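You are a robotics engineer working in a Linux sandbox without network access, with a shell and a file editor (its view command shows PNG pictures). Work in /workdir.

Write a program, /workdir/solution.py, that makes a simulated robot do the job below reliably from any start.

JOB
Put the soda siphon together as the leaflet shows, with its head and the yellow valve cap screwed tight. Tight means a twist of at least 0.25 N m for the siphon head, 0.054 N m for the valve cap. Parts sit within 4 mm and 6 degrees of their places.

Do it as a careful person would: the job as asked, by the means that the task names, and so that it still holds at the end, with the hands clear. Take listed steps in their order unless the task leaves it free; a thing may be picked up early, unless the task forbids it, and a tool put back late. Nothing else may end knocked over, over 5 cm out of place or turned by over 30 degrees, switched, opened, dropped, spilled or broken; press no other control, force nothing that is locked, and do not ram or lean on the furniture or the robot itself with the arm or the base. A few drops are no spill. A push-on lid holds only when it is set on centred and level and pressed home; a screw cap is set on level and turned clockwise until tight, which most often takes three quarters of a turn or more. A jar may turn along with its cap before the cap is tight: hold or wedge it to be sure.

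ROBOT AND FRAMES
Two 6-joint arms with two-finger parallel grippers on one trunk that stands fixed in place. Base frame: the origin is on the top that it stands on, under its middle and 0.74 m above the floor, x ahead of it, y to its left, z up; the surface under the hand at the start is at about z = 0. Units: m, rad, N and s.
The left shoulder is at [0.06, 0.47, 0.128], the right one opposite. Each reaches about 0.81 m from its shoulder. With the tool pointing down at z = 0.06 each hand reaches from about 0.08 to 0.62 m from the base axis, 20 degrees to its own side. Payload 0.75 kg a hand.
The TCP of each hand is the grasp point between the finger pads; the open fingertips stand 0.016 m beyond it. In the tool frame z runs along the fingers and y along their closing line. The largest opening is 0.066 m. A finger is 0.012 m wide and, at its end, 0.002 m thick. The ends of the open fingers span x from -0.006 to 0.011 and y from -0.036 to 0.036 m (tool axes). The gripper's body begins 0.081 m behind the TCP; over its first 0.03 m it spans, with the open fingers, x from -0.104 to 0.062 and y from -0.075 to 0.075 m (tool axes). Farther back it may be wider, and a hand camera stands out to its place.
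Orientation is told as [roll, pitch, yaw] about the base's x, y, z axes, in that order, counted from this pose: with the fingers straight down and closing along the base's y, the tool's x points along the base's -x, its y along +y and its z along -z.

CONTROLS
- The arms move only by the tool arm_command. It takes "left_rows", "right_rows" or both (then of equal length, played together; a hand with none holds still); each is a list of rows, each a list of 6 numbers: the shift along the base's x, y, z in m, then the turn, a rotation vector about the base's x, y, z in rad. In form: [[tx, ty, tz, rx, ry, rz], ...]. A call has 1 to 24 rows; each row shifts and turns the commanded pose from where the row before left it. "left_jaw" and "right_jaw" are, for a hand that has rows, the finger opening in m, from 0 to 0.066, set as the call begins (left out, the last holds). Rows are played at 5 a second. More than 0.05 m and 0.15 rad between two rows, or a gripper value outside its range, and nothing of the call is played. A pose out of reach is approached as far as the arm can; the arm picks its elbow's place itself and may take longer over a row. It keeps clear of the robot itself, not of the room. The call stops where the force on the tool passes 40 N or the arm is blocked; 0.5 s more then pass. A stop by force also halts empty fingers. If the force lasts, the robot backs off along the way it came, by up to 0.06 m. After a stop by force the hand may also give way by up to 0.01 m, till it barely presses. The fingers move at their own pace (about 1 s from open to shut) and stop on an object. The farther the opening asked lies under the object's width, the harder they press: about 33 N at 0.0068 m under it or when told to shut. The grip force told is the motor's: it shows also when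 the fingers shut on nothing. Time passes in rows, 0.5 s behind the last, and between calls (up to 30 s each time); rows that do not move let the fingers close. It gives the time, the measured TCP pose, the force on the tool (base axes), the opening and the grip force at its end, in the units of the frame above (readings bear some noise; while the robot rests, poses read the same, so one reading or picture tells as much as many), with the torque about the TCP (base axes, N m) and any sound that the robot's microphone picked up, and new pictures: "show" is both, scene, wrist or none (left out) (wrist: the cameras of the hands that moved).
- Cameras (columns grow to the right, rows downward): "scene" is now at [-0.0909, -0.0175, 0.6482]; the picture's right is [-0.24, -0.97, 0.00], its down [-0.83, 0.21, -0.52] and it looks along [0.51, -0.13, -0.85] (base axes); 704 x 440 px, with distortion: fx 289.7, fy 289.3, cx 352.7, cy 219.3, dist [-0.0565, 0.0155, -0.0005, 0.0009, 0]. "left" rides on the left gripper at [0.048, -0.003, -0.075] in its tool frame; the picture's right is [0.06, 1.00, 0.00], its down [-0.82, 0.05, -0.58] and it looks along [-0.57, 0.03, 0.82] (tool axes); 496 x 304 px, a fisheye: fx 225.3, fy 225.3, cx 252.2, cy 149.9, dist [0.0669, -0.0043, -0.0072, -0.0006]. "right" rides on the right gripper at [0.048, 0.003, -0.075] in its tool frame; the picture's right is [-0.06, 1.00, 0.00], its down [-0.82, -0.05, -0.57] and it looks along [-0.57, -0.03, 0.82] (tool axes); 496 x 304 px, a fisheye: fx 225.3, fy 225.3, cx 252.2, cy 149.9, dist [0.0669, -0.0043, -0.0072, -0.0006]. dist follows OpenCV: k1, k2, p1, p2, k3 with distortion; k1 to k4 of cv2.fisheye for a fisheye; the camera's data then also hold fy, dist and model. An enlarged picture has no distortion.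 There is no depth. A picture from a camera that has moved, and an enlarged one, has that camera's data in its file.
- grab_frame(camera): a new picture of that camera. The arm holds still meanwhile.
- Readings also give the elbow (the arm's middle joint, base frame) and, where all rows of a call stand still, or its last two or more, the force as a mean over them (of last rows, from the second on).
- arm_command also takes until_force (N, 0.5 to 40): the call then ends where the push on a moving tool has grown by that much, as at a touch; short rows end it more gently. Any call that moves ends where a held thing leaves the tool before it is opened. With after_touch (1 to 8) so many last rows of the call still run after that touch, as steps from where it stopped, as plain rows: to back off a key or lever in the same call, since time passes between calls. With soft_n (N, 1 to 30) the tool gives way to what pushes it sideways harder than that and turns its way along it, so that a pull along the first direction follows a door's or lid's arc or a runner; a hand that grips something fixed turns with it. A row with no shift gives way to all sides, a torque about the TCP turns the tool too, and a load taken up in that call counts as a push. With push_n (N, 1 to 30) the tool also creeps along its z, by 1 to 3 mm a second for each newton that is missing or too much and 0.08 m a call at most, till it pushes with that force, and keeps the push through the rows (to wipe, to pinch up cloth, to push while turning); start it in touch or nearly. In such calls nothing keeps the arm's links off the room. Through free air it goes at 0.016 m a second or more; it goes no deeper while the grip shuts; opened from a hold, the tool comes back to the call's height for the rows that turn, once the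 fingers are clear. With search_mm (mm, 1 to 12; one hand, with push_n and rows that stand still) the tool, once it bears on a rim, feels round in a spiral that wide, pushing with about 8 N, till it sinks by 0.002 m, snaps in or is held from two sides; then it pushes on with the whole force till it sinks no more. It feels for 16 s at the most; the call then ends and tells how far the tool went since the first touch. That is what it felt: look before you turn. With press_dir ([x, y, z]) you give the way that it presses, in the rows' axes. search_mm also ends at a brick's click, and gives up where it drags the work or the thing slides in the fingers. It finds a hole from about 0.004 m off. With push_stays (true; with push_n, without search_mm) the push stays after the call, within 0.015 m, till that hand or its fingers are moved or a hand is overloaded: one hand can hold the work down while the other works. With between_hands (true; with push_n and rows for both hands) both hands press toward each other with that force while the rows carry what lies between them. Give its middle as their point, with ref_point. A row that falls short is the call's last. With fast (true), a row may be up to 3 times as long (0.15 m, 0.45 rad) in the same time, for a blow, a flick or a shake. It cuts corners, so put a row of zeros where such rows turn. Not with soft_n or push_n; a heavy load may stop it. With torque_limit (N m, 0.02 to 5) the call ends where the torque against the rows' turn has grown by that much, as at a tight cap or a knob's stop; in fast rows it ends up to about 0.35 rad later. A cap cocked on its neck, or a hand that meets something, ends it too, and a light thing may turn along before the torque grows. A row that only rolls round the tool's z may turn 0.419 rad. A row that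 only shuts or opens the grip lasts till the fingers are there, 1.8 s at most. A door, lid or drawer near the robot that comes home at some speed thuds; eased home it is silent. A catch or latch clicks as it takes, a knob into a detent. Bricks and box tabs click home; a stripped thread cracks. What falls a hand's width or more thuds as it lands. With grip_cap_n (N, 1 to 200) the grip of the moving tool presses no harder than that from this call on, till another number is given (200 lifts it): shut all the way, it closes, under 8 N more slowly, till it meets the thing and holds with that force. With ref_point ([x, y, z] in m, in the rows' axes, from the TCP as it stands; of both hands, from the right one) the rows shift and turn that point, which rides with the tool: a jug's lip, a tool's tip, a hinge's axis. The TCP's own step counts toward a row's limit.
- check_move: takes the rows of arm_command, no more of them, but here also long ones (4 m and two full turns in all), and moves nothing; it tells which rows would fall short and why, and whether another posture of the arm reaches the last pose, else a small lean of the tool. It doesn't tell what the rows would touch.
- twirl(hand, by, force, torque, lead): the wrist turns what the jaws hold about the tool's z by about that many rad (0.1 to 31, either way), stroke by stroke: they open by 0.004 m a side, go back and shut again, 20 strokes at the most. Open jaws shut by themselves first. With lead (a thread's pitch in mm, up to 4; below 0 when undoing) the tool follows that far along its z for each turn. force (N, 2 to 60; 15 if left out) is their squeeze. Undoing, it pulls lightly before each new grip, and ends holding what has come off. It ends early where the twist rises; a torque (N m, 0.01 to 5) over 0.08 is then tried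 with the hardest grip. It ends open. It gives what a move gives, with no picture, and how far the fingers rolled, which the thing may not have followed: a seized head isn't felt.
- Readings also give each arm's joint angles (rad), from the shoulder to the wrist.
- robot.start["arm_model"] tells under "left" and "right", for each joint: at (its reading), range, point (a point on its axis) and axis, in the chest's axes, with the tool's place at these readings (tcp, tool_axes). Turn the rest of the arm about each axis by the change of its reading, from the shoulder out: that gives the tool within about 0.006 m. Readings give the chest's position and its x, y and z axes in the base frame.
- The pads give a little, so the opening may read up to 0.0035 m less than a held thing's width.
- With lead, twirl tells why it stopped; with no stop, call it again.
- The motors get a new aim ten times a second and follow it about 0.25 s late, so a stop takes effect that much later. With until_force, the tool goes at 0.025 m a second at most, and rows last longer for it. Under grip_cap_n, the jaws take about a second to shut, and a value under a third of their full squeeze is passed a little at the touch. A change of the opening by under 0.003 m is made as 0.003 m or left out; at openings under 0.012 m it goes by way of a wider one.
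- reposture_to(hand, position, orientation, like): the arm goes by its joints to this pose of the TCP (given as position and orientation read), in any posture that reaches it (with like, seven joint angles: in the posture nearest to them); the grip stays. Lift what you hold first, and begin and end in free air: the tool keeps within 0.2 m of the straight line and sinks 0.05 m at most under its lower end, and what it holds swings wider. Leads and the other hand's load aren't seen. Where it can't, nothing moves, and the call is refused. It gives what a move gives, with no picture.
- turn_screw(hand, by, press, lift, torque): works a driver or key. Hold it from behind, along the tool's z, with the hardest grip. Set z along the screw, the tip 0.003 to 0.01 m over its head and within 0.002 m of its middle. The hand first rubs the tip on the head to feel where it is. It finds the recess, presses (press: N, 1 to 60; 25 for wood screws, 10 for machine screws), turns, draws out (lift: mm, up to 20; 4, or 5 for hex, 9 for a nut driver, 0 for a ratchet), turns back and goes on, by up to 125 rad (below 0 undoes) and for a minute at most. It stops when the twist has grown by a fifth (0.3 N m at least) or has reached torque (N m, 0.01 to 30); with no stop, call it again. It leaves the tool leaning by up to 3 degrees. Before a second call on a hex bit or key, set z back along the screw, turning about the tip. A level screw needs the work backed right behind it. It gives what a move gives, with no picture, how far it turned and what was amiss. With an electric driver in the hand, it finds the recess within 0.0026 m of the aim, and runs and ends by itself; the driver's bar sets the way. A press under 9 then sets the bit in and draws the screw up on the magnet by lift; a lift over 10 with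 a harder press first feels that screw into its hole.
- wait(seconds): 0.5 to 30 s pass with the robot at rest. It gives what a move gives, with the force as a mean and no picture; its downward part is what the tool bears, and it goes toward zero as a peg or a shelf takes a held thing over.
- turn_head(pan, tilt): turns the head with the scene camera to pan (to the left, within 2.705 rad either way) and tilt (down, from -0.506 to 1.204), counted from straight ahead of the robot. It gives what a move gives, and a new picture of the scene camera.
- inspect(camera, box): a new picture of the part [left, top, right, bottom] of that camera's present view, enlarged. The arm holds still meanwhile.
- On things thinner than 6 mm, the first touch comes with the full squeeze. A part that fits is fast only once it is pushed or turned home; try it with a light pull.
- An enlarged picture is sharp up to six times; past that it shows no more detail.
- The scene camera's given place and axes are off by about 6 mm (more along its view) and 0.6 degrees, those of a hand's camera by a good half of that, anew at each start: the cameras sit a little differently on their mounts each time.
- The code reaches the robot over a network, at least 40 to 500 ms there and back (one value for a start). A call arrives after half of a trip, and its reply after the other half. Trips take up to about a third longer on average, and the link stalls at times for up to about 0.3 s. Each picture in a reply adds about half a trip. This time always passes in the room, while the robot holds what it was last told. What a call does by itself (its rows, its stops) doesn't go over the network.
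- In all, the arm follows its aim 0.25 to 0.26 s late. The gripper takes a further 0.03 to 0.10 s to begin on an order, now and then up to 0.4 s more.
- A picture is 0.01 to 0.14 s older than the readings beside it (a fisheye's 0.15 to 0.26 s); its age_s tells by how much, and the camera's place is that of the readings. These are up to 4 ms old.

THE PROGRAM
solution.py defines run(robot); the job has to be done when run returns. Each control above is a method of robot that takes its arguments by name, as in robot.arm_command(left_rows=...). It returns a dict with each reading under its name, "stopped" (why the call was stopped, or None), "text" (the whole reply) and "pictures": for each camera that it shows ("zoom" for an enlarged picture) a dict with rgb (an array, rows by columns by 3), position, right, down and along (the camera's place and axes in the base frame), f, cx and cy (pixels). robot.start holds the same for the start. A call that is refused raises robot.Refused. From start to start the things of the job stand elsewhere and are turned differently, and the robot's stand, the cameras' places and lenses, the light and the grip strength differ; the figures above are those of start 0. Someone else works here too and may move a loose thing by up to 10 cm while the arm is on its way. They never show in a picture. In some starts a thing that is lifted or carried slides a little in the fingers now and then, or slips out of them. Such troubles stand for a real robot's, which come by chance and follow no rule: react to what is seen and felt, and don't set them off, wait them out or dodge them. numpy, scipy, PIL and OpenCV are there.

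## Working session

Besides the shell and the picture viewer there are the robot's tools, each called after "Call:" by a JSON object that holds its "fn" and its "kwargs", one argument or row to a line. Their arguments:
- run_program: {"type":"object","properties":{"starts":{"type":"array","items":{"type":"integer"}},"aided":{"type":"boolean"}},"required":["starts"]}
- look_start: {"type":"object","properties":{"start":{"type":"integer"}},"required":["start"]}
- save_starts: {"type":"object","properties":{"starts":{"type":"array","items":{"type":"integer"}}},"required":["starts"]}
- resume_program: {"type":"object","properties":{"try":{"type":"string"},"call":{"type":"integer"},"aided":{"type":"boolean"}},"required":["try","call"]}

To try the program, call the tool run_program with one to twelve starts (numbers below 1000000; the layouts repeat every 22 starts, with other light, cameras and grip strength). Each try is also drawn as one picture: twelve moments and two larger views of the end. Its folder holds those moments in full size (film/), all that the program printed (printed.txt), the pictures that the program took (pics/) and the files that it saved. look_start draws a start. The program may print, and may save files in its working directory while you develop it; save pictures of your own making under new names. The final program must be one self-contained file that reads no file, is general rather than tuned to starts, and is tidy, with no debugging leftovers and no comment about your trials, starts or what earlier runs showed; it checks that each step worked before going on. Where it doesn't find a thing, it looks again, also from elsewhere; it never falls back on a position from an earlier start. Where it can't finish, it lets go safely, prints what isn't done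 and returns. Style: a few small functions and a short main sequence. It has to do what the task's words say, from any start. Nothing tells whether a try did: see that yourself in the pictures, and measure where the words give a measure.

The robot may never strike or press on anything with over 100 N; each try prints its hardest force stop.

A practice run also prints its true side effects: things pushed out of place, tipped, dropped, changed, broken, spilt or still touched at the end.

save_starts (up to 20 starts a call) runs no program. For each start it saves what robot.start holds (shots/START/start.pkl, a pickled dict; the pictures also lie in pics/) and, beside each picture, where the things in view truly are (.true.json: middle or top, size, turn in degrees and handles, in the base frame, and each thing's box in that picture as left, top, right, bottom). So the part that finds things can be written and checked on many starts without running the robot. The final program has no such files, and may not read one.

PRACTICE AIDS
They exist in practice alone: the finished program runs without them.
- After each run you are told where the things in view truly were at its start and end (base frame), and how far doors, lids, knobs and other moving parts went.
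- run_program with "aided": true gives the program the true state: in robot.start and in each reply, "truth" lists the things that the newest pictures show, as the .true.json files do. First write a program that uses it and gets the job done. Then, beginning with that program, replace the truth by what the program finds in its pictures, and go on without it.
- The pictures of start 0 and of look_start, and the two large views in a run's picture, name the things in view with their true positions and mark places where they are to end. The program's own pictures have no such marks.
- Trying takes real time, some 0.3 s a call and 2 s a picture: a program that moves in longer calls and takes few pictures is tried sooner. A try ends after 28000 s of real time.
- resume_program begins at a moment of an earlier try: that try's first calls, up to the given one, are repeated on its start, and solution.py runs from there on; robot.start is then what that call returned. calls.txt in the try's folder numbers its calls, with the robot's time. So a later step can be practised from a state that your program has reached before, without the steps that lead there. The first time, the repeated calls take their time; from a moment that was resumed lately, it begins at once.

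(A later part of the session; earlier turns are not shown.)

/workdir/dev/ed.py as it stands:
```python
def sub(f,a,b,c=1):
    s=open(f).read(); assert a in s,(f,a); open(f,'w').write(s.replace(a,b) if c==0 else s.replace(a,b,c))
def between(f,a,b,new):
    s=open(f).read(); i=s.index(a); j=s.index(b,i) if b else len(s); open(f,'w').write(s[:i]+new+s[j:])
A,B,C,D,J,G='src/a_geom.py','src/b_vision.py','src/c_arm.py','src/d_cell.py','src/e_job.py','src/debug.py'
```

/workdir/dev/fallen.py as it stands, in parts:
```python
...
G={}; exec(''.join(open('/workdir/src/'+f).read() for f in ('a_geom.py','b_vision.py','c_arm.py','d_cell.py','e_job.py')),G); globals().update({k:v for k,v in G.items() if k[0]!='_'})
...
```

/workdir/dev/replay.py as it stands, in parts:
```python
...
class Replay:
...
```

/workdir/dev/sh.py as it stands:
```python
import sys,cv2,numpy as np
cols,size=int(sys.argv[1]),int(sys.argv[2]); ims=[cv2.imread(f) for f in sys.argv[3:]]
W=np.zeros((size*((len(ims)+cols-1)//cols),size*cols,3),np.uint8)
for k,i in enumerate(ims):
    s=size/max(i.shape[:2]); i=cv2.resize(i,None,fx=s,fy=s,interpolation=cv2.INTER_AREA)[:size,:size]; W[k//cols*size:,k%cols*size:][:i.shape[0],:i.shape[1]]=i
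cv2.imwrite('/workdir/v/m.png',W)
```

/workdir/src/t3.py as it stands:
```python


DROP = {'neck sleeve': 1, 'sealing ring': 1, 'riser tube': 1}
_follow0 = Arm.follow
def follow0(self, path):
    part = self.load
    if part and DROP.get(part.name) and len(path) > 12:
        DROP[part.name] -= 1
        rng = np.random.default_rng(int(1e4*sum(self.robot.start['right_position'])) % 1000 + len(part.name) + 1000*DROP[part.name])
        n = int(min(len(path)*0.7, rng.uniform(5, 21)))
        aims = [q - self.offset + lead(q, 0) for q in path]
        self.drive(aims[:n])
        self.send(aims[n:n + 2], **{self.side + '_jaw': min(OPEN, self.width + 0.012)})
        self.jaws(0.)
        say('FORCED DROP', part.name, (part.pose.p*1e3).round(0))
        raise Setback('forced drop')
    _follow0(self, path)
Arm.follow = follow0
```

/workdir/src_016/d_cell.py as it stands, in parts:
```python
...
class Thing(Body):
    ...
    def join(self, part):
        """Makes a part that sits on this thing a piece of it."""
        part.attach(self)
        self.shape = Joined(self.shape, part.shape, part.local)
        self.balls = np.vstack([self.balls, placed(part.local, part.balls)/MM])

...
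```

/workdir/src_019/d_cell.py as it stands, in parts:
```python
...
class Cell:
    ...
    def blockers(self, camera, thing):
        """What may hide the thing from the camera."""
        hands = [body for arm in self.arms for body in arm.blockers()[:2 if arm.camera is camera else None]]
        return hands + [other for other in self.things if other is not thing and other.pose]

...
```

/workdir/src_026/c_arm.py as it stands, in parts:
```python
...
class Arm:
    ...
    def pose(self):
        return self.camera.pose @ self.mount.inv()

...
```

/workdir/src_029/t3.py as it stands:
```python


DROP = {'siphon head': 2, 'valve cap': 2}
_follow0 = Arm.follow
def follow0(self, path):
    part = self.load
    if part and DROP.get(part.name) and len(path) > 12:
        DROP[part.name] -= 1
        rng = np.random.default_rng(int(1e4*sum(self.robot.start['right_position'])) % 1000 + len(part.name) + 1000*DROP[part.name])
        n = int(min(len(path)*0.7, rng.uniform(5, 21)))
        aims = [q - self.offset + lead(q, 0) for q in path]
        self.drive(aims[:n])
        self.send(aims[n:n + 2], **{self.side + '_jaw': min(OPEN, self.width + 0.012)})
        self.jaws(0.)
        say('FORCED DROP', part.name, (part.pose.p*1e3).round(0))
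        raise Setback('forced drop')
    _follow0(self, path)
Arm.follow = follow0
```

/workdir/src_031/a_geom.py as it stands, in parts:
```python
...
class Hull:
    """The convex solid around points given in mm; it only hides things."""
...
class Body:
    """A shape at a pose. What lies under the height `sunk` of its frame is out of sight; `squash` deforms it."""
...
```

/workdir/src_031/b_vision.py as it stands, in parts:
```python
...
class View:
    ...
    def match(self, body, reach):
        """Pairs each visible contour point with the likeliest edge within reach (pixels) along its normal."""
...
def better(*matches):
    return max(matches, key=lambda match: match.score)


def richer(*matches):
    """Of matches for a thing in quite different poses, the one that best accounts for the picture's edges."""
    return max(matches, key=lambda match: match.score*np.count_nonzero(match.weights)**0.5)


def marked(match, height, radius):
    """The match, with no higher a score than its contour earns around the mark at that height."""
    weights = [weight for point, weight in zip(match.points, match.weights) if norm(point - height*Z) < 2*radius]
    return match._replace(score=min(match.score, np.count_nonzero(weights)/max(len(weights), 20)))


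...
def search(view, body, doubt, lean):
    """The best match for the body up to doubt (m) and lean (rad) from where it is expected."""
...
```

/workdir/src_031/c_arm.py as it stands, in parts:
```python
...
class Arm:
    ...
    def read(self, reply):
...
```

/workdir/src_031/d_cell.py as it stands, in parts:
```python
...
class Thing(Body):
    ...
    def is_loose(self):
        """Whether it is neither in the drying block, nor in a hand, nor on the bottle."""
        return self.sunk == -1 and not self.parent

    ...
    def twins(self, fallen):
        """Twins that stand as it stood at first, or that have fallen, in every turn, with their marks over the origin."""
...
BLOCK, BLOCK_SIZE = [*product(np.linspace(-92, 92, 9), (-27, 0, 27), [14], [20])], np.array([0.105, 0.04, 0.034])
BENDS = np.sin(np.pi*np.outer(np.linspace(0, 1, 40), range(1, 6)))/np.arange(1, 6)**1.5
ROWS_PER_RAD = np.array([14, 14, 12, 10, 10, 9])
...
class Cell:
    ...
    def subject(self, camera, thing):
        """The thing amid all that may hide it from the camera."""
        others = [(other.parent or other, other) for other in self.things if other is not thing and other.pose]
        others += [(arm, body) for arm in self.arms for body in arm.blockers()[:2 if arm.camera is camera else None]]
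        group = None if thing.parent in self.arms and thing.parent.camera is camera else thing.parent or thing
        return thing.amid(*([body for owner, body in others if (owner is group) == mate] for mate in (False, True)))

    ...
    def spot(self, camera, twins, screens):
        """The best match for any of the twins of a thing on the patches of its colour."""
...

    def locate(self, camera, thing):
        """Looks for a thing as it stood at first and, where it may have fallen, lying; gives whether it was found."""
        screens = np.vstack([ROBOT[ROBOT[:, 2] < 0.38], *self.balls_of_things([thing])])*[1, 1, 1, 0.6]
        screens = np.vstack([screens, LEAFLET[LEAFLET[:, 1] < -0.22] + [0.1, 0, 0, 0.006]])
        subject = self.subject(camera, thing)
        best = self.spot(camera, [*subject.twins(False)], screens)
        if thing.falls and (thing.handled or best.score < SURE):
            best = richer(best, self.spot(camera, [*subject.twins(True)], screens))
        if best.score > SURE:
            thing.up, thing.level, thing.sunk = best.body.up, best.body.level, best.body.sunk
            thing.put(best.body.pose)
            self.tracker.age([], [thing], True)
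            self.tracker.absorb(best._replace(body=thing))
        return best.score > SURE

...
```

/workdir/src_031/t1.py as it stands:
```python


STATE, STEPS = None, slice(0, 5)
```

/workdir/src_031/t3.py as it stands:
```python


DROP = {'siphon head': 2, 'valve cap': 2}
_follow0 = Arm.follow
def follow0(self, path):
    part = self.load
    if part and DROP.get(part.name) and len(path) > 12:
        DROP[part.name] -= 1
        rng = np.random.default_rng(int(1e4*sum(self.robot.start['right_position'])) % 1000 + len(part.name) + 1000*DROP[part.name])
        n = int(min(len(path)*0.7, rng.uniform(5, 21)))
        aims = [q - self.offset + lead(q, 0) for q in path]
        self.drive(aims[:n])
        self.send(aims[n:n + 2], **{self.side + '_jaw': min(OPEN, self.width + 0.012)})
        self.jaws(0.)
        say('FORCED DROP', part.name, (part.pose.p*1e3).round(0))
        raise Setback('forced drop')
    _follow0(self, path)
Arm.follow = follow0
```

View /workdir/v/m.png

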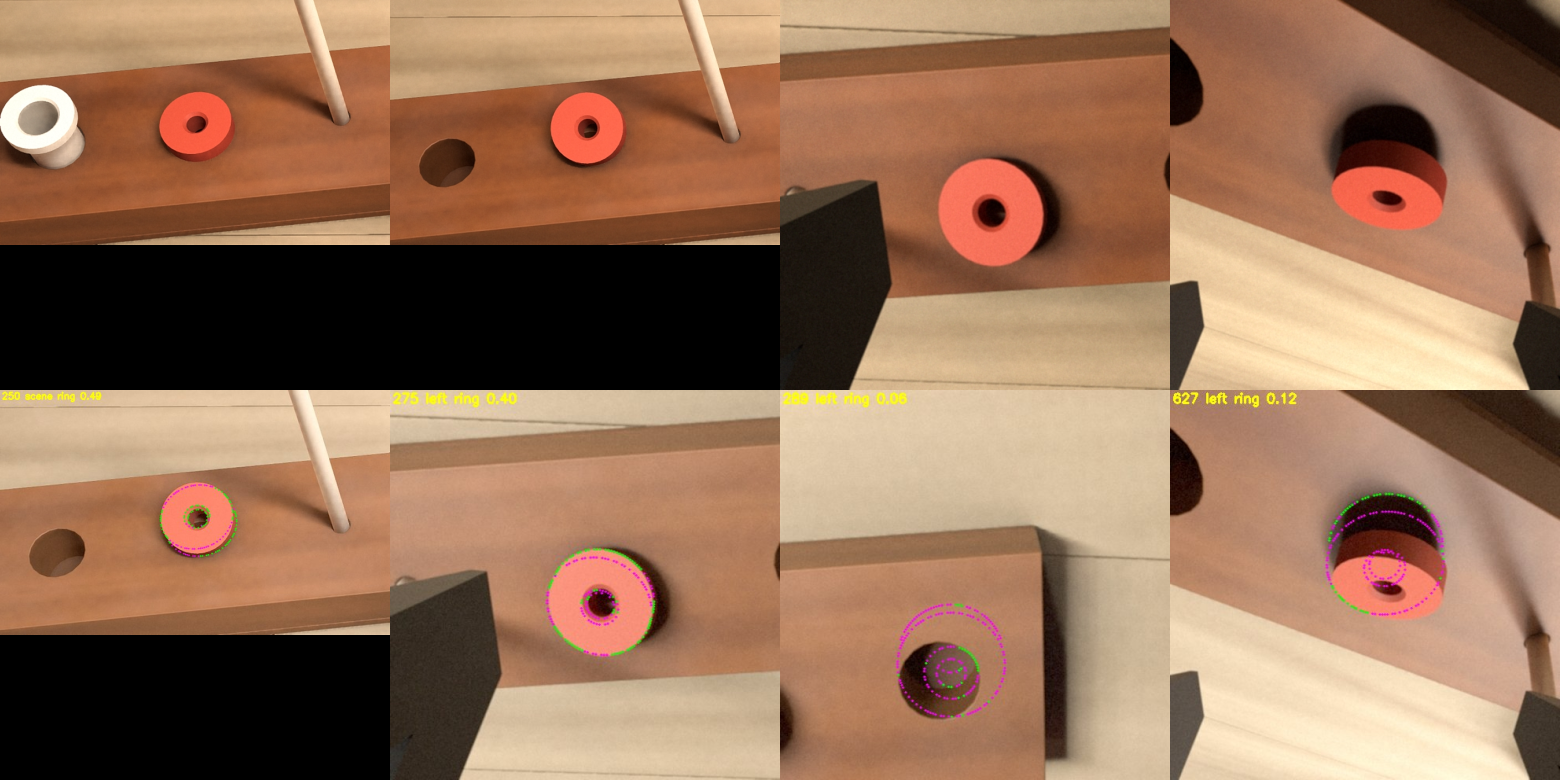

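```bash
cd /workdir && cat dev/fallen.py; ls dev; ls runs/032_start700/pics | sed -n 1,12p; cat runs/032_start700/pics/020_zoom.json 2>/dev/null | head -c 700
```

```text
"""Offline test of Cell.spot on recorded pictures of fallen parts: python3 dev/fallen.py [name filter]"""
import sys,os,pickle,time,numpy as np
sys.path.insert(0,'/workdir/dev')
from replay import Replay, loadpic
from multiprocessing import Pool
G={}; exec(''.join(open('/workdir/src/'+f).read() for f in ('a_geom.py','b_vision.py','c_arm.py','d_cell.py','e_job.py')),G); globals().update({k:v for k,v in G.items() if k[0]!='_'})
np.set_printoptions(precision=2,suppress=True,linewidth=200)
CASES=eval(open('/workdir/dev/fallen_cases.txt').read())
def job(c):
    run,n,name,xy=c; R=Replay('/workdir/runs/'+run); t=Thing([k for k in KINDS if name in k][0]); t.handled=True
    P=np.r_[np.array(xy)*1e-3,.015]; best=None
    for i in range(n-30,n+1):
        if i in R.pics and R.log[i][0]=='inspect' and R.log[i][1]['camera']=='scene':
            p=loadpic(R.pics[i]); cam=Camera(None,'scene',p); l=cam.pose.inv()(P); px=l[:2]/l[2]*p['f']+[p['cx'],p['cy']]
            d=norm(px-np.array(p['rgb'].shape[1::-1])/2)*l[2]/p['f']
            if best is None or d<=best[0]+.002: best=d,p,cam
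    d,p,cam=best; view=View(p,cam); ray=cam.pose.R@np.r_[np.array(p['rgb'].shape[1::-1])/2-view.middle,p['f']]
    cam.zoom=lambda *a: view; cam.patches=lambda tint,h,r: [cam.pose.p+ray*(h-cam.pose.p[2])/ray[2]]
    cell=Cell.__new__(Cell); cell.block=Pose(p=-Z+X*9); seen=[]; _s=G['search']
    def search(v,b,*a):
        m=_s(v,b,*a); seen.append(f"{np.degrees(np.arccos(.9999*b.up[2])):.0f}{'' if b.shape.round else ',%.0f'%np.degrees(np.arctan2(b.up[1],-b.up[0]))}:{m.score*100:.0f}/{np.count_nonzero(m.weights)}"); return m
    G['search']=search; t0=time.process_time(); scr=np.array([[9,9,9,.01]])
    m=cell.spot(cam,[*t.twins(False)],scr); m=(G.get('richer') or better)(m,cell.spot(cam,[*t.twins(True)],scr)); G['search']=_s
    im=(255*(view.rgb/255.)**.8).astype(np.uint8)[...,::-1].copy(); px=view.project(m.body.pose(m.points))
    for q,w in zip(px,m.weights): cv2.circle(im,tuple(int(v) for v in q*16),14,(0,255,0) if w else (255,0,255),-1,cv2.LINE_AA,4)
    lo=np.maximum(px.min(0)-25,0).astype(int); hi=(px.max(0)+25).astype(int); cv2.imwrite(f'/workdir/v/f_{name}_{run}_{n}.png',im[lo[1]:hi[1],lo[0]:hi[0]])
    return f"{run}@{n} {name} d{d*1e3:.0f} {time.process_time()-t0:.0f}s => {m.score:.2f} z{m.body.pose.z} | "+' '.join(seen)
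with Pool(2) as pool:
    for s in pool.imap(job,[c for c in CASES if not sys.argv[1:] or c[2] in sys.argv[1:]]): print(s,flush=True)
an1.py
an2.py
an3.py
an4.py
base0.py
blob.py
blob2.py
blob3.py
blob4.py
c1.py
capfit.py
cases.py
dry.py
dryall.py
drydrop.py
e1.py
e2.py
e3.py
ed.py
events.py
fallen.py
fallen_cases.txt
fingerfit.py
gt.pkl
h1.py
headfit.py
kin.py
lg.sh
lib.py
pics.py
plan.py
replay.py
resid.py
ringfit.py
robust.py
sh.py
shadow.py
shapefit.py
shapes0.py
simarm.py
sum.sh
tools.py
vis.py
000_left.json
000_left.png
000_right.json
000_right.png
000_scene.json
000_scene.png
001_scene.json
001_scene.png
006_zoom.json
006_zoom.png
009_zoom.json
009_zoom.png
```

```bash
cd /workdir && cat dev/fallen_cases.txt; cat dev/replay.py; for r in runs/032_*; do echo "== $r"; grep -E "FORCED|SETBACK|\] grip |locate" $r/log.txt | awk '/FORCED/{f=1} f' | python3 -c "
import sys,re
for l in sys.stdin:
    n=re.match(r'\[ *(\d+)',l)[1]; t=l.split('] ',1)[1].strip()
    if t.startswith('locate'):
        s=sorted(re.findall(r'(\w\.\w+) (-?\d+)/(\d+)',t),key=lambda x:-int(x[1]))[:3]; t='locate '+' '.join('%s %s/%s'%x for x in s)+' '+(re.search(r'\(array\((\[.*?\])',t) or [0,'-'])[1]
    if 'forced drop' not in t: print(n,t[:110])
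" | head -16; done | grep -v "^== runs/032_start700" | tail -70
```

```text
[('022_start26',493,'head',(33,-310)),('022_start26',576,'head',(71,-322)),('028_start400',458,'head',(143,-323)),('028_start402',434,'head',(138,-153)),
('028_start403',508,'head',(197,-147)),('028_start401',417,'head',(114,-342)),('028_start403',366,'head',(119,-124)),('026_start233',363,'head',(152,-132)),
('027_start300',715,'cap',(91,-226)),('028_start400',813,'cap',(91,-328)),('028_start402',772,'cap',(133,-349)),('022_start24',568,'cap',(166,-263)),('026_start221',846,'cap',(66,-236)),
('022_start35',110,'sleeve',(76,64)),('025_start45',110,'sleeve',(380,133)),('025_start45',198,'sleeve',(436,87)),('025_start47',107,'sleeve',(308,170)),('025_start47',176,'sleeve',(277,177)),
('025_start45',895,'sealing',(198,-14)),('025_start47',349,'sealing',(386,126)),('025_start47',443,'sealing',(376,122)),('027_start328',271,'sealing',(267,430))]
"""Replays a recorded run offline: Replay(run) is a robot that returns the recorded replies."""
import pickle, json, glob, os, numpy as np
from PIL import Image
class Done(BaseException): pass
def loadpic(f):
    p = json.load(open(f[:-4] + '.json')); p['rgb'] = np.array(Image.open(f).convert('RGB')); return p
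class Replay:
    class Refused(Exception): pass
    def __init__(s, run, stop=10**9):
        k = run.rstrip('/').split('start')[-1]
        s.start = pickle.load(open(run + '/start.pkl' if os.path.exists(run + '/start.pkl') else f'/workdir/shots/{k}/start.pkl', 'rb'))
        s.log = pickle.load(open(run + '/log.pkl', 'rb')); s.n = 0; s.stop = stop
        pics = sorted(f for f in glob.glob(run + '/pics/*.png') if not os.path.basename(f).startswith('000'))
        pics.sort(key=lambda f: int(os.path.basename(f).split('_')[0]))
        s.pics = dict(zip([i for i, l in enumerate(s.log) if l[0] in ('inspect', 'turn_head', 'grab_frame')], pics))
    def __getattr__(s, name):
        if name.startswith('__'): raise AttributeError(name)
        def f(**k):
            if s.n >= min(s.stop, len(s.log)): raise Done
            n, kk, r = s.log[s.n]
            if n != name: print('diverged at', s.n + 1, n, name); raise Done
            r = dict(r)
            if s.n in s.pics: r['pictures'] = {s.pics[s.n].split('_')[-1][:-4]: loadpic(s.pics[s.n])}
            s.n += 1
            return r
        return f
== runs/032_start701
70 FORCED DROP neck sleeve [259. 244. 120.]
101 locate s.sle 47/231 s.sle 42/230 s.sle 37/191 -
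125 locate l.sle 52/221 l.sle 31/157 l.sle 24/189 [269., 264.,  16.]
131 grip neck sleeve l2@1.2 up [-1.  -0.   0.1]
220 grip sealing ring l3@0.5 up [0. 0. 1.]
263 FORCED DROP sealing ring [361. 318. 102.]
276 locate s.rin 95/167 s.rin 62/156 s.rin 60/168 [336., 291.,   7.]
278 grip sealing ring l2@0.5 up [0. 0. 1.]
360 grip riser tube l0@1.1 up [0. 0. 1.]
405 FORCED DROP riser tube [278. 106. 269.]
430 locate s.tub 73/180 s.tub 72/197 s.tub 60/178 [275.,  13.,  27.]
434 grip riser tube l20M-70 up [-0.98  0.   -0.19]
500 SETBACK the riser tube has to be taken anew
521 locate s.tub 71/201 s.tub 71/190 s.tub 64/185 [415.,  84.,  26.]
523 grip riser tube l12@-1.8 up [-0.98  0.   -0.19]
== runs/032_start702
74 FORCED DROP neck sleeve [194. 256. 120.]
97 locate s.sle 71/201 s.sle 34/225 s.sle 25/199 [162., 282.,  51.]
101 grip neck sleeve l2@-1.2 up [-1.   0.   0.1]
184 grip sealing ring l3@0.7 up [0. 0. 1.]
224 FORCED DROP sealing ring [225. 216.  83.]
238 locate s.rin 95/162 s.rin 93/182 s.rin 61/199 [217., 202.,  41.]
240 grip sealing ring l2@0.7 up [0. 0. 1.]
326 grip riser tube l0@1.3 up [0. 0. 1.]
372 FORCED DROP riser tube [289. 158. 258.]
394 locate s.tub 70/127 s.tub 51/121 s.tub 49/146 [169., 141.,  27.]
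398 grip riser tube l5@-1.4 up [-0.98  0.   -0.19]
== runs/032_start703
80 FORCED DROP neck sleeve [164. 310. 104.]
104 locate s.sle 66/235 s.sle 29/275 s.sle 26/250 [175., 331.,  15.]
108 grip neck sleeve l6@1.4 up [-1.   0.   0.1]
189 grip sealing ring l3@0.5 up [0. 0. 1.]
230 FORCED DROP sealing ring [203. 258. 111.]
252 locate s.rin 81/194 s.rin 72/174 s.rin 44/200 [216., 377.,   7.]
254 grip sealing ring l27M3 up [-0.  0. -1.]
306 SETBACK the sealing ring has to be taken anew
330 locate s.rin 83/157 s.rin 62/148 s.rin 13/184 [257., 321.,  17.]
330 grip sealing ring l2@1.4 up [-1.  0.  0.]
405 grip riser tube l0@0.9 up [0. 0. 1.]
449 FORCED DROP riser tube [189. 156. 270.]
468 locate s.tub 72/127 s.tub 56/122 s.tub 46/113 [ 13., 102.,   1.]
472 grip riser tube l5@-1.2 up [-1.    0.    0.03]
== runs/032_start704
81 FORCED DROP neck sleeve [229. 273.  97.]
103 locate s.sle 85/175 s.sle 49/193 s.sle 34/186 [311., 313.,  16.]
107 grip neck sleeve l2@1.2 up [-1.  -0.   0.1]
188 grip sealing ring l3@0.6 up [0. 0. 1.]
234 FORCED DROP sealing ring [226. 276.  90.]
247 locate s.rin 93/180 s.rin 64/159 s.rin 60/195 [233., 248.,   7.]
249 grip sealing ring l2@0.6 up [0. 0. 1.]
266 SETBACK the sealing ring is not where it was seen
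284 locate s.rin 94/167 s.rin 66/159 s.rin 60/184 [216., 164.,   7.]
284 grip sealing ring l2@0.6 up [0. 0. 1.]
358 grip riser tube l0@1.1 up [0. 0. 1.]
407 FORCED DROP riser tube [250.  82. 192.]
425 locate s.tub 74/186 s.tub 66/157 s.tub 53/171 [246., 104.,   5.]
429 grip riser tube l10@-1.8 up [-1.   -0.    0.03]
== runs/032_start705
72 FORCED DROP neck sleeve [300. 222. 120.]
95 locate s.sle 93/277 s.sle 51/213 s.sle 36/189 [295., 216.,  61.]
99 grip neck sleeve l0@0.6 up [0. 0. 1.]
200 grip sealing ring l3@0.6 up [0. 0. 1.]
251 FORCED DROP sealing ring [274. 166.  86.]
264 locate s.rin 95/163 s.rin 89/169 s.rin 59/185 [273., 151.,  35.]
266 grip sealing ring l3@0.5 up [0. 0. 1.]
348 grip riser tube l0@1.1 up [0. 0. 1.]
390 FORCED DROP riser tube [358. 157. 224.]
410 locate s.tub 71/177 s.tub 66/161 s.tub 44/118 [379., 144.,   5.]
414 grip riser tube l7@-1.6 up [-1.   -0.    0.03]
```

```bash
cd /workdir && python3 - <<'E'
exec(open('dev/ed.py').read())
sub(D,"""    def locate(self, camera, thing):""",'''    def propped(self, match):
        """From a match that half fits a fallen thing, one in which it leans on something, if that fits much better."""
        if 0.3 < match.score < 0.65:
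            other = marked(search(match.view, match.body, 0.015, 0.3), *match.body.mark)
            if other.score > match.score + 0.15:
                other.body.up, other.body.level, other.body.sunk = other.body.pose.R[2], other.body.pose.p[2], -1.
                return other
        return match

    def locate(self, camera, thing):''')
sub(D,"""            best = richer(best, self.spot(camera, [*subject.twins(True)], screens))
""","""            best = self.propped(richer(best, self.spot(camera, [*subject.twins(True)], screens)))
""")
s=open('dev/fallen.py').read()
s=s.replace("; G['search']=_s\n","; seen.append('|'); m=cell.propped(m); G['search']=_s\n").replace("z{m.body.pose.z} |","z{m.body.pose.z} p{m.body.pose.p*1e3} |").replace("' '.join(seen)","' '.join(sorted(seen[:seen.index('|')],key=lambda s:-int(s.split(':')[1].split('/')[0]))[:3]+seen[seen.index('|'):])")
open('dev/fallen.py','w').write(s)
s=open('dev/fallen_cases.txt').read().rstrip().rstrip(']')
open('dev/fallen_cases.txt','w').write(s+",\n('032_start700',270,'sealing',(255,190)),('032_start700',333,'sealing',(255,190)),('032_start701',101,'sleeve',(269,264)),('032_start703',104,'sleeve',(175,331))]\n")
E
export OMP_NUM_THREADS=1 OPENBLAS_NUM_THREADS=1; time python3 dev/fallen.py 2>&1 | cut -c1-200
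```

```text
022_start26@493 head d23 18s => 0.66 z[-0.75  0.63 -0.19] p[  56.57 -331.79   33.68] | 102,94:66/330 102,110:65/321 102,78:65/332 |
022_start26@576 head d25 17s => 0.76 z[-0.25  0.95 -0.2 ] p[  76.33 -354.98   34.36] | 102,110:76/351 102,94:75/352 102,78:47/260 |
028_start400@458 head d15 16s => 0.85 z[ 0.63 -0.76 -0.19] p[ 125.59 -293.87   29.22] | 102,110:85/317 102,-78:52/252 102,94:51/264 |
028_start402@434 head d18 16s => 0.74 z[-0.15  0.97 -0.21] p[ 147.54 -189.14   25.8 ] | 102,-94:74/249 102,-78:71/240 102,-110:63/239 |
028_start403@508 head d2 17s => 0.68 z[0.7  0.32 0.64] p[ 180.44 -152.87   17.01] | 52,0:68/204 102,-94:26/96 102,94:21/92 |
028_start401@417 head d24 18s => 0.48 z[ 0.45  0.21 -0.87] p[ 101.64 -348.71   63.95] | 151,0:48/231 155,180:26/126 130,112:20/79 | 151,0:47/230
028_start403@366 head d7 14s => 0.83 z[-0.01 -0.    1.  ] p[ 122.79 -121.07   -1.9 ] | 1,180:83/313 1,180:63/262 151,0:34/75 |
026_start233@363 head d15 15s => 0.85 z[ 0. -0.  1.] p[ 148.39 -125.78    4.82] | 1,180:85/370 1,180:51/294 130,112:34/115 |
027_start300@715 cap d1 2s => 0.80 z[-0.94  0.35  0.03] p[  95.32 -232.45   18.54] | 90:80/59 90:56/71 1:20/26 |
028_start400@813 cap d12 2s => 0.78 z[ 0.77  0.64 -0.  ] p[  90.44 -329.83   14.17] | 90:78/58 90:71/62 179:27/46 |
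028_start402@772 cap d12 2s => 0.88 z[-0.37 -0.93  0.03] p[ 139.91 -340.17    8.38] | 90:88/110 90:72/57 179:26/45 |
022_start24@568 cap d12 2s => 0.99 z[-0.03  0.01  1.  ] p[ 166.5  -258.86   -3.66] | 1:99/65 179:55/77 90:29/43 |
026_start221@846 cap d14 2s => 0.85 z[-0.01  0.01  1.  ] p[  70.78 -228.8    -0.8 ] | 1:85/59 179:59/74 90:36/36 |
022_start35@110 sleeve d2 4s => 0.74 z[0.87 0.48 0.08] p[98.54 74.03 11.58] | 85:74/165 85:40/116 179:13/44 |
025_start45@110 sleeve d7 5s => 0.46 z[0.76 0.64 0.1 ] p[398.39 146.1   19.19] | 85:46/139 85:20/59 179:15/52 | 85:45/135
025_start45@198 sleeve d0 4s => 0.66 z[ 0.99 -0.04  0.1 ] p[457.83  86.05  19.3 ] | 85:66/180 85:36/118 179:26/81 |
025_start47@107 sleeve d4 5s => 0.57 z[0.52 0.85 0.08] p[324.71 186.64   5.6 ] | 85:57/153 1:22/66 1:19/47 | 85:65/146
025_start47@176 sleeve d8 5s => 0.51 z[0.28 0.95 0.1 ] p[288.51 199.48   7.78] | 85:51/137 85:28/70 179:23/66 | 85:59/138
025_start45@895 sealing d25 3s => 0.32 z[-0.04 -1.   -0.01] p[216.42   1.64  18.66] | 90:32/39 90:18/34 1:12/39 | 90:29/38
025_start47@349 sealing d8 3s => 0.76 z[-0.01 -0.   -1.  ] p[390.9  124.79  -3.64] | 179:76/157 1:58/118 1:39/85 |
025_start47@443 sealing d3 3s => 0.84 z[-0.92 -0.4   0.  ] p[381.24 118.99   7.43] | 90:84/136 90:58/103 1:38/74 |
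027_start328@271 sealing d6 3s => 0.94 z[-0. -0.  1.] p[262.   431.47  12.44] | 1:94/178 1:73/180 90:55/108 |
032_start700@270 sealing d22 4s => 0.91 z[-0.35 -0.04  0.94] p[257.57 191.14  42.28] | 1:44/97 1:38/65 179:33/61 | 1:91/168
032_start700@333 sealing d23 4s => 0.91 z[-0.35 -0.04  0.94] p[257.52 191.11  42.33] | 1:45/93 1:37/65 179:31/62 | 1:91/165
032_start701@101 sleeve d2 6s => 0.47 z[0.91 0.41 0.08] p[282.8  271.16  15.09] | 85:47/146 179:20/58 1:17/64 | 85:47/144
032_start703@104 sleeve d9 5s => 0.68 z[0.63 0.77 0.09] p[180.12 347.19  16.03] | 85:68/185 85:28/101 179:27/87 |
real	1m47.634s
user	3m24.030s
sys	0m1.275s
```

```bash
cd /workdir && python3 dev/sh.py 4 390 v/f_sleeve_032_start701_101.png v/f_sleeve_025_start45_110.png v/f_sleeve_025_start47_107.png v/f_sleeve_025_start47_176.png v/f_sleeve_032_start703_104.png v/f_sealing_025_start45_895.png v/f_head_028_start401_417.png v/f_sealing_032_start700_270.png
```

```text
(no output)
```

View /workdir/v/m.png

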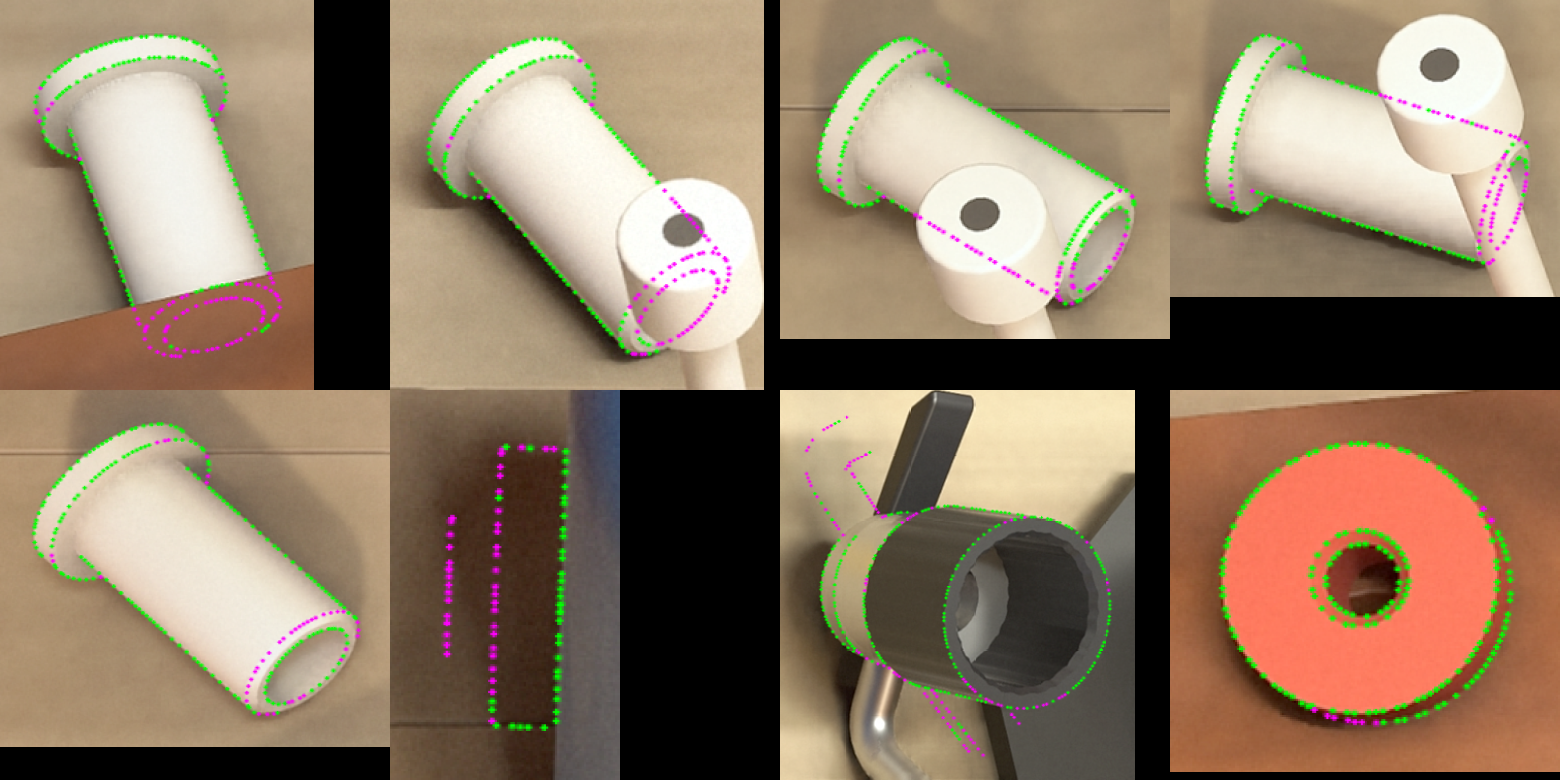

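```bash
cd /workdir && python3 - <<'E'
exec(open('dev/ed.py').read())
sub(D,"""BENDS = np.sin""","""BLOCK_HULL = Hull([*product((-102, 102), (-37, 37), (0, 31))])
BENDS = np.sin""")
sub(D,"""        others += [(arm, body) for arm in self.arms for body in arm.blockers()[:2 if arm.camera is camera else None]]
""","""        others += [(arm, body) for arm in self.arms for body in arm.blockers()[:2 if arm.camera is camera else None]]
        others += [(self, Body(BLOCK_HULL, self.block))]*thing.is_loose()
""")
E
sed -i 's/rng.uniform(5, 21)/rng.uniform(2, 30)/' src/t3.py
grep -n "def is_loose" -A3 src/d_cell.py; grep -n "subject" src/*.py | grep -v "def subject"
```

```text
90:    def is_loose(self):
91-        """Whether it is neither in the drying block, nor in a hand, nor on the bottle."""
92-        return self.sunk == -1 and not self.parent
93-
src/d_cell.py:289:        match = search(view, self.subject(view.eye, thing), reach, (0.03 + 2.4*reach)*(2 if thing.parent else 1))
src/d_cell.py:334:        subject = self.subject(camera, thing)
src/d_cell.py:335:        best = self.spot(camera, [*subject.twins(False)], screens)
src/d_cell.py:337:            best = self.propped(richer(best, self.spot(camera, [*subject.twins(True)], screens)))
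src/e_job.py:216:        same, other = (search(view, cell.subject(cell.scene, part).at(pose), 3*MM, 0.04) for pose in (part.pose, flipped))
```

```bash
cd /workdir && python3 - <<'E'
exec(open('dev/ed.py').read())
sub(D,"""        others += [(self, Body(BLOCK_HULL, self.block))]*thing.is_loose()
""","""        others += [(self, Body(BLOCK_HULL, self.block))]
""")
E
./build.sh src/e_job.py src/t1.py src/t3.py src/debug.py; cat src/t1.py; export OMP_NUM_THREADS=1 OPENBLAS_NUM_THREADS=1; python3 - <<'E'
import sys; sys.path.insert(0,'/workdir/dev')
from replay import Replay, Done
import numpy as np, os
os.chdir('/tmp')
G={}; exec(''.join(open('/workdir/src/'+f).read() for f in ('a_geom.py','b_vision.py','c_arm.py','d_cell.py','e_job.py')),G)
R=Replay('/workdir/runs/032_start701',stop=48)
o=G['Cell'].observe
def ob(self,*a):
    r=o(self,*a); print(R.n,[t.name for t in r]); return r
G['Cell'].observe=ob
try: G['run'](R)
except Done: print('done',R.n)
E
```

```text
1702 solution.py


STATE, STEPS = None, slice(0, 3)
36 ['neck sleeve']
45 ['neck sleeve']
done 48
```

Call:
{"fn": "run_program", "kwargs": {
  "starts": [710,711,712,713,714,715]
}}

```text
start 710: the program ran to its end; ended at 875 s after 618 calls; force stops 0; side effects: none; picture: runs/033_start710/film.png
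truly, at the start (base frame, m): siphon bottle middle [0.178, -0.054, 0.111], turned -76.0 degrees; neck sleeve middle [0.145, 0.258, 0.034], turned -60.0 degrees; sealing ring middle [0.181, 0.198, 0.035], turned -60.0 degrees; riser tube middle [0.216, 0.138, 0.108], turned -60.0 degrees; siphon head middle [0.147, -0.192, 0.036], turned -67.0 degrees; valve cap middle [0.051, -0.318, 0.009], turned -54.0 degrees; leaflet middle [0.405, -0.352, 0.133], turned -87.0 degrees; drying block middle [0.181, 0.198, 0.017], turned -60.0 degrees
truly, at the end (base frame, m): siphon bottle middle [0.277, -0.003, 0.111], turned -76.0 degrees; neck sleeve middle [0.277, -0.003, 0.2], turned 74.0 degrees; sealing ring middle [0.277, -0.003, 0.228], turned 110.0 degrees; riser tube middle [0.278, -0.002, 0.147], turned 64.0 degrees; siphon head middle [0.147, -0.192, 0.036], turned -67.0 degrees; valve cap middle [0.051, -0.318, 0.009], turned -54.0 degrees; leaflet middle [0.405, -0.352, 0.133], turned -87.0 degrees; drying block middle [0.18, 0.198, 0.017], turned -60.0 degrees
Setback: forced drop.
Setback: forced drop.
Setback: forced drop.

start 711: the program ran to its end; ended at 1127 s after 722 calls; force stops 0; side effects: none; picture: runs/033_start711/film.png
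truly, at the start (base frame, m): siphon bottle middle [0.121, -0.024, 0.111], turned -115.0 degrees; neck sleeve middle [0.026, 0.245, 0.034], turned -99.0 degrees; sealing ring middle [0.015, 0.176, 0.035], turned -99.0 degrees; riser tube middle [0.004, 0.107, 0.108], turned -99.0 degrees; siphon head middle [0.076, -0.207, 0.036], turned -100.0 degrees; valve cap middle [0.086, -0.272, 0.009], turned -117.0 degrees; leaflet middle [0.395, -0.38, 0.133], turned -76.0 degrees
truly, at the end (base frame, m): siphon bottle middle [0.121, -0.024, 0.111], turned -115.0 degrees; neck sleeve middle [0.121, -0.024, 0.2], turned -120.0 degrees; sealing ring middle [0.121, -0.024, 0.228], turned 164.0 degrees; riser tube middle [0.121, -0.024, 0.147], turned -46.0 degrees; siphon head middle [0.076, -0.207, 0.036], turned -100.0 degrees; valve cap middle [0.086, -0.272, 0.009], turned -117.0 degrees; leaflet middle [0.395, -0.38, 0.133], turned -76.0 degrees; drying block middle [0.029, 0.177, 0.017], turned -91.0 degrees
Setback: forced drop.
Setback: forced drop.
Setback: forced drop.
Setback: the hand does not get to the riser tube.
Setback: the riser tube is not where it was seen.
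Setback: the riser tube has to be taken anew.

start 712: the program ran to its end; ended at 868 s after 555 calls; force stops 0; side effects: none; picture: runs/033_start712/film.png
truly, at the start (base frame, m): siphon bottle middle [0.122, -0.07, 0.111], turned -63.0 degrees; neck sleeve middle [0.183, 0.194, 0.034], turned -113.0 degrees; sealing ring middle [0.156, 0.13, 0.035], turned -113.0 degrees; riser tube middle [0.128, 0.066, 0.108], turned -113.0 degrees; siphon head middle [0.031, -0.217, 0.036], turned -61.0 degrees; valve cap middle [-0.013, -0.309, 0.009], turned -82.0 degrees; leaflet middle [0.322, -0.354, 0.133], turned -85.0 degrees
truly, at the end (base frame, m): siphon bottle middle [0.122, -0.07, 0.111], turned -63.0 degrees; neck sleeve middle [0.122, -0.07, 0.2], turned -63.0 degrees; sealing ring middle [0.121, -0.07, 0.228], turned 25.0 degrees; riser tube middle [0.121, -0.07, 0.147], turned 22.0 degrees; siphon head middle [0.031, -0.217, 0.036], turned -61.0 degrees; valve cap middle [-0.013, -0.309, 0.009], turned -82.0 degrees; leaflet middle [0.322, -0.354, 0.133], turned -85.0 degrees; drying block middle [0.155, 0.131, 0.017], turned -114.0 degrees
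Setback: forced drop.
Setback: forced drop.
Setback: forced drop.

start 713: the program ran to its end; ended at 1119 s after 670 calls; force stops 0; side effects: none; picture: runs/033_start713/film.png
truly, at the start (base frame, m): siphon bottle middle [0.165, -0.108, 0.111], turned -108.0 degrees; neck sleeve middle [0.248, 0.162, 0.034], turned -102.0 degrees; sealing ring middle [0.233, 0.093, 0.035], turned -102.0 degrees; riser tube middle [0.218, 0.025, 0.108], turned -102.0 degrees; siphon head middle [0.138, -0.254, 0.036], turned -87.0 degrees; valve cap middle [0.073, -0.32, 0.009], turned -97.0 degrees; leaflet middle [0.389, -0.307, 0.133], turned -91.0 degrees
truly, at the end (base frame, m): siphon bottle middle [0.165, -0.108, 0.111], turned -108.0 degrees; neck sleeve middle [0.165, -0.107, 0.2], turned 132.0 degrees; sealing ring middle [0.165, -0.107, 0.228], turned -167.0 degrees; riser tube middle [0.165, -0.107, 0.147], turned -86.0 degrees; siphon head middle [0.138, -0.254, 0.036], turned -87.0 degrees; valve cap middle [0.073, -0.32, 0.009], turned -97.0 degrees; leaflet middle [0.389, -0.307, 0.133], turned -91.0 degrees; drying block middle [0.233, 0.093, 0.017], turned -102.0 degrees
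Setback: forced drop.
Setback: forced drop.
Setback: the sealing ring has to be taken anew.
Setback: forced drop.

start 714: the program ran to its end; ended at 1306 s after 845 calls; force stops 1, the hardest at 51 N; side effects: none; picture: runs/033_start714/film.png
truly, at the start (base frame, m): siphon bottle middle [0.137, -0.098, 0.111], turned -84.0 degrees; neck sleeve middle [0.142, 0.174, 0.034], turned -82.0 degrees; sealing ring middle [0.152, 0.104, 0.035], turned -82.0 degrees; riser tube middle [0.162, 0.035, 0.108], turned -82.0 degrees; siphon head middle [0.021, -0.239, 0.036], turned -62.0 degrees; valve cap middle [0.199, -0.371, 0.009], turned -101.0 degrees; leaflet middle [0.36, -0.336, 0.133], turned -79.0 degrees
truly, at the end (base frame, m): siphon bottle middle [0.138, -0.092, 0.111], turned -93.0 degrees; neck sleeve middle [0.138, -0.091, 0.2], turned 126.0 degrees; sealing ring middle [0.138, -0.091, 0.228], turned -59.0 degrees; riser tube middle [0.138, -0.091, 0.147], turned 93.0 degrees; siphon head middle [0.021, -0.239, 0.036], turned -62.0 degrees; valve cap middle [0.199, -0.371, 0.009], turned -101.0 degrees; leaflet middle [0.36, -0.336, 0.133], turned -79.0 degrees; drying block middle [0.152, 0.104, 0.017], turned -82.0 degrees
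Setback: forced drop.
Setback: forced drop.
Setback: the hand does not get to the sealing ring.
Setback: the hand does not get to the sealing ring.
Setback: the left arm was stopped (stopped in row 1 (left hand): the held thing left the tool; the commanded pose is now the measured one).
Setback: the sealing ring does not come up.
Setback: the left arm was stopped (stopped in row 3 (left hand): the force on the tool passed its limit at 51 N (the readings are from after the stop); the commanded pose is now the measured one).
Setback: the left arm was stopped (it fell short or its load slipped).
Setback: the left arm was stopped (it fell short or its load slipped).
Setback: forced drop.

start 715: the program ran to its end; ended at 915 s after 542 calls; force stops 0; side effects: none; picture: runs/033_start715/film.png
truly, at the start (base frame, m): siphon bottle middle [0.194, -0.068, 0.111], turned -94.0 degrees; neck sleeve middle [0.075, 0.234, 0.034], turned -88.0 degrees; sealing ring middle [0.077, 0.164, 0.035], turned -88.0 degrees; riser tube middle [0.079, 0.095, 0.108], turned -88.0 degrees; siphon head middle [0.132, -0.255, 0.036], turned -63.0 degrees; valve cap middle [0.015, -0.207, 0.009], turned -67.0 degrees; leaflet middle [0.394, -0.335, 0.133], turned -92.0 degrees
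truly, at the end (base frame, m): siphon bottle middle [0.194, -0.068, 0.111], turned -94.0 degrees; neck sleeve middle [0.194, -0.067, 0.2], turned 37.0 degrees; sealing ring middle [0.194, -0.068, 0.228], turned -169.0 degrees; riser tube middle [0.194, -0.068, 0.147], turned 34.0 degrees; siphon head middle [0.132, -0.255, 0.036], turned -63.0 degrees; valve cap middle [0.015, -0.207, 0.009], turned -67.0 degrees; leaflet middle [0.394, -0.335, 0.133], turned -92.0 degrees; drying block middle [0.077, 0.165, 0.017], turned -88.0 degrees
Setback: forced drop.
Setback: forced drop.
Setback: forced drop.
```

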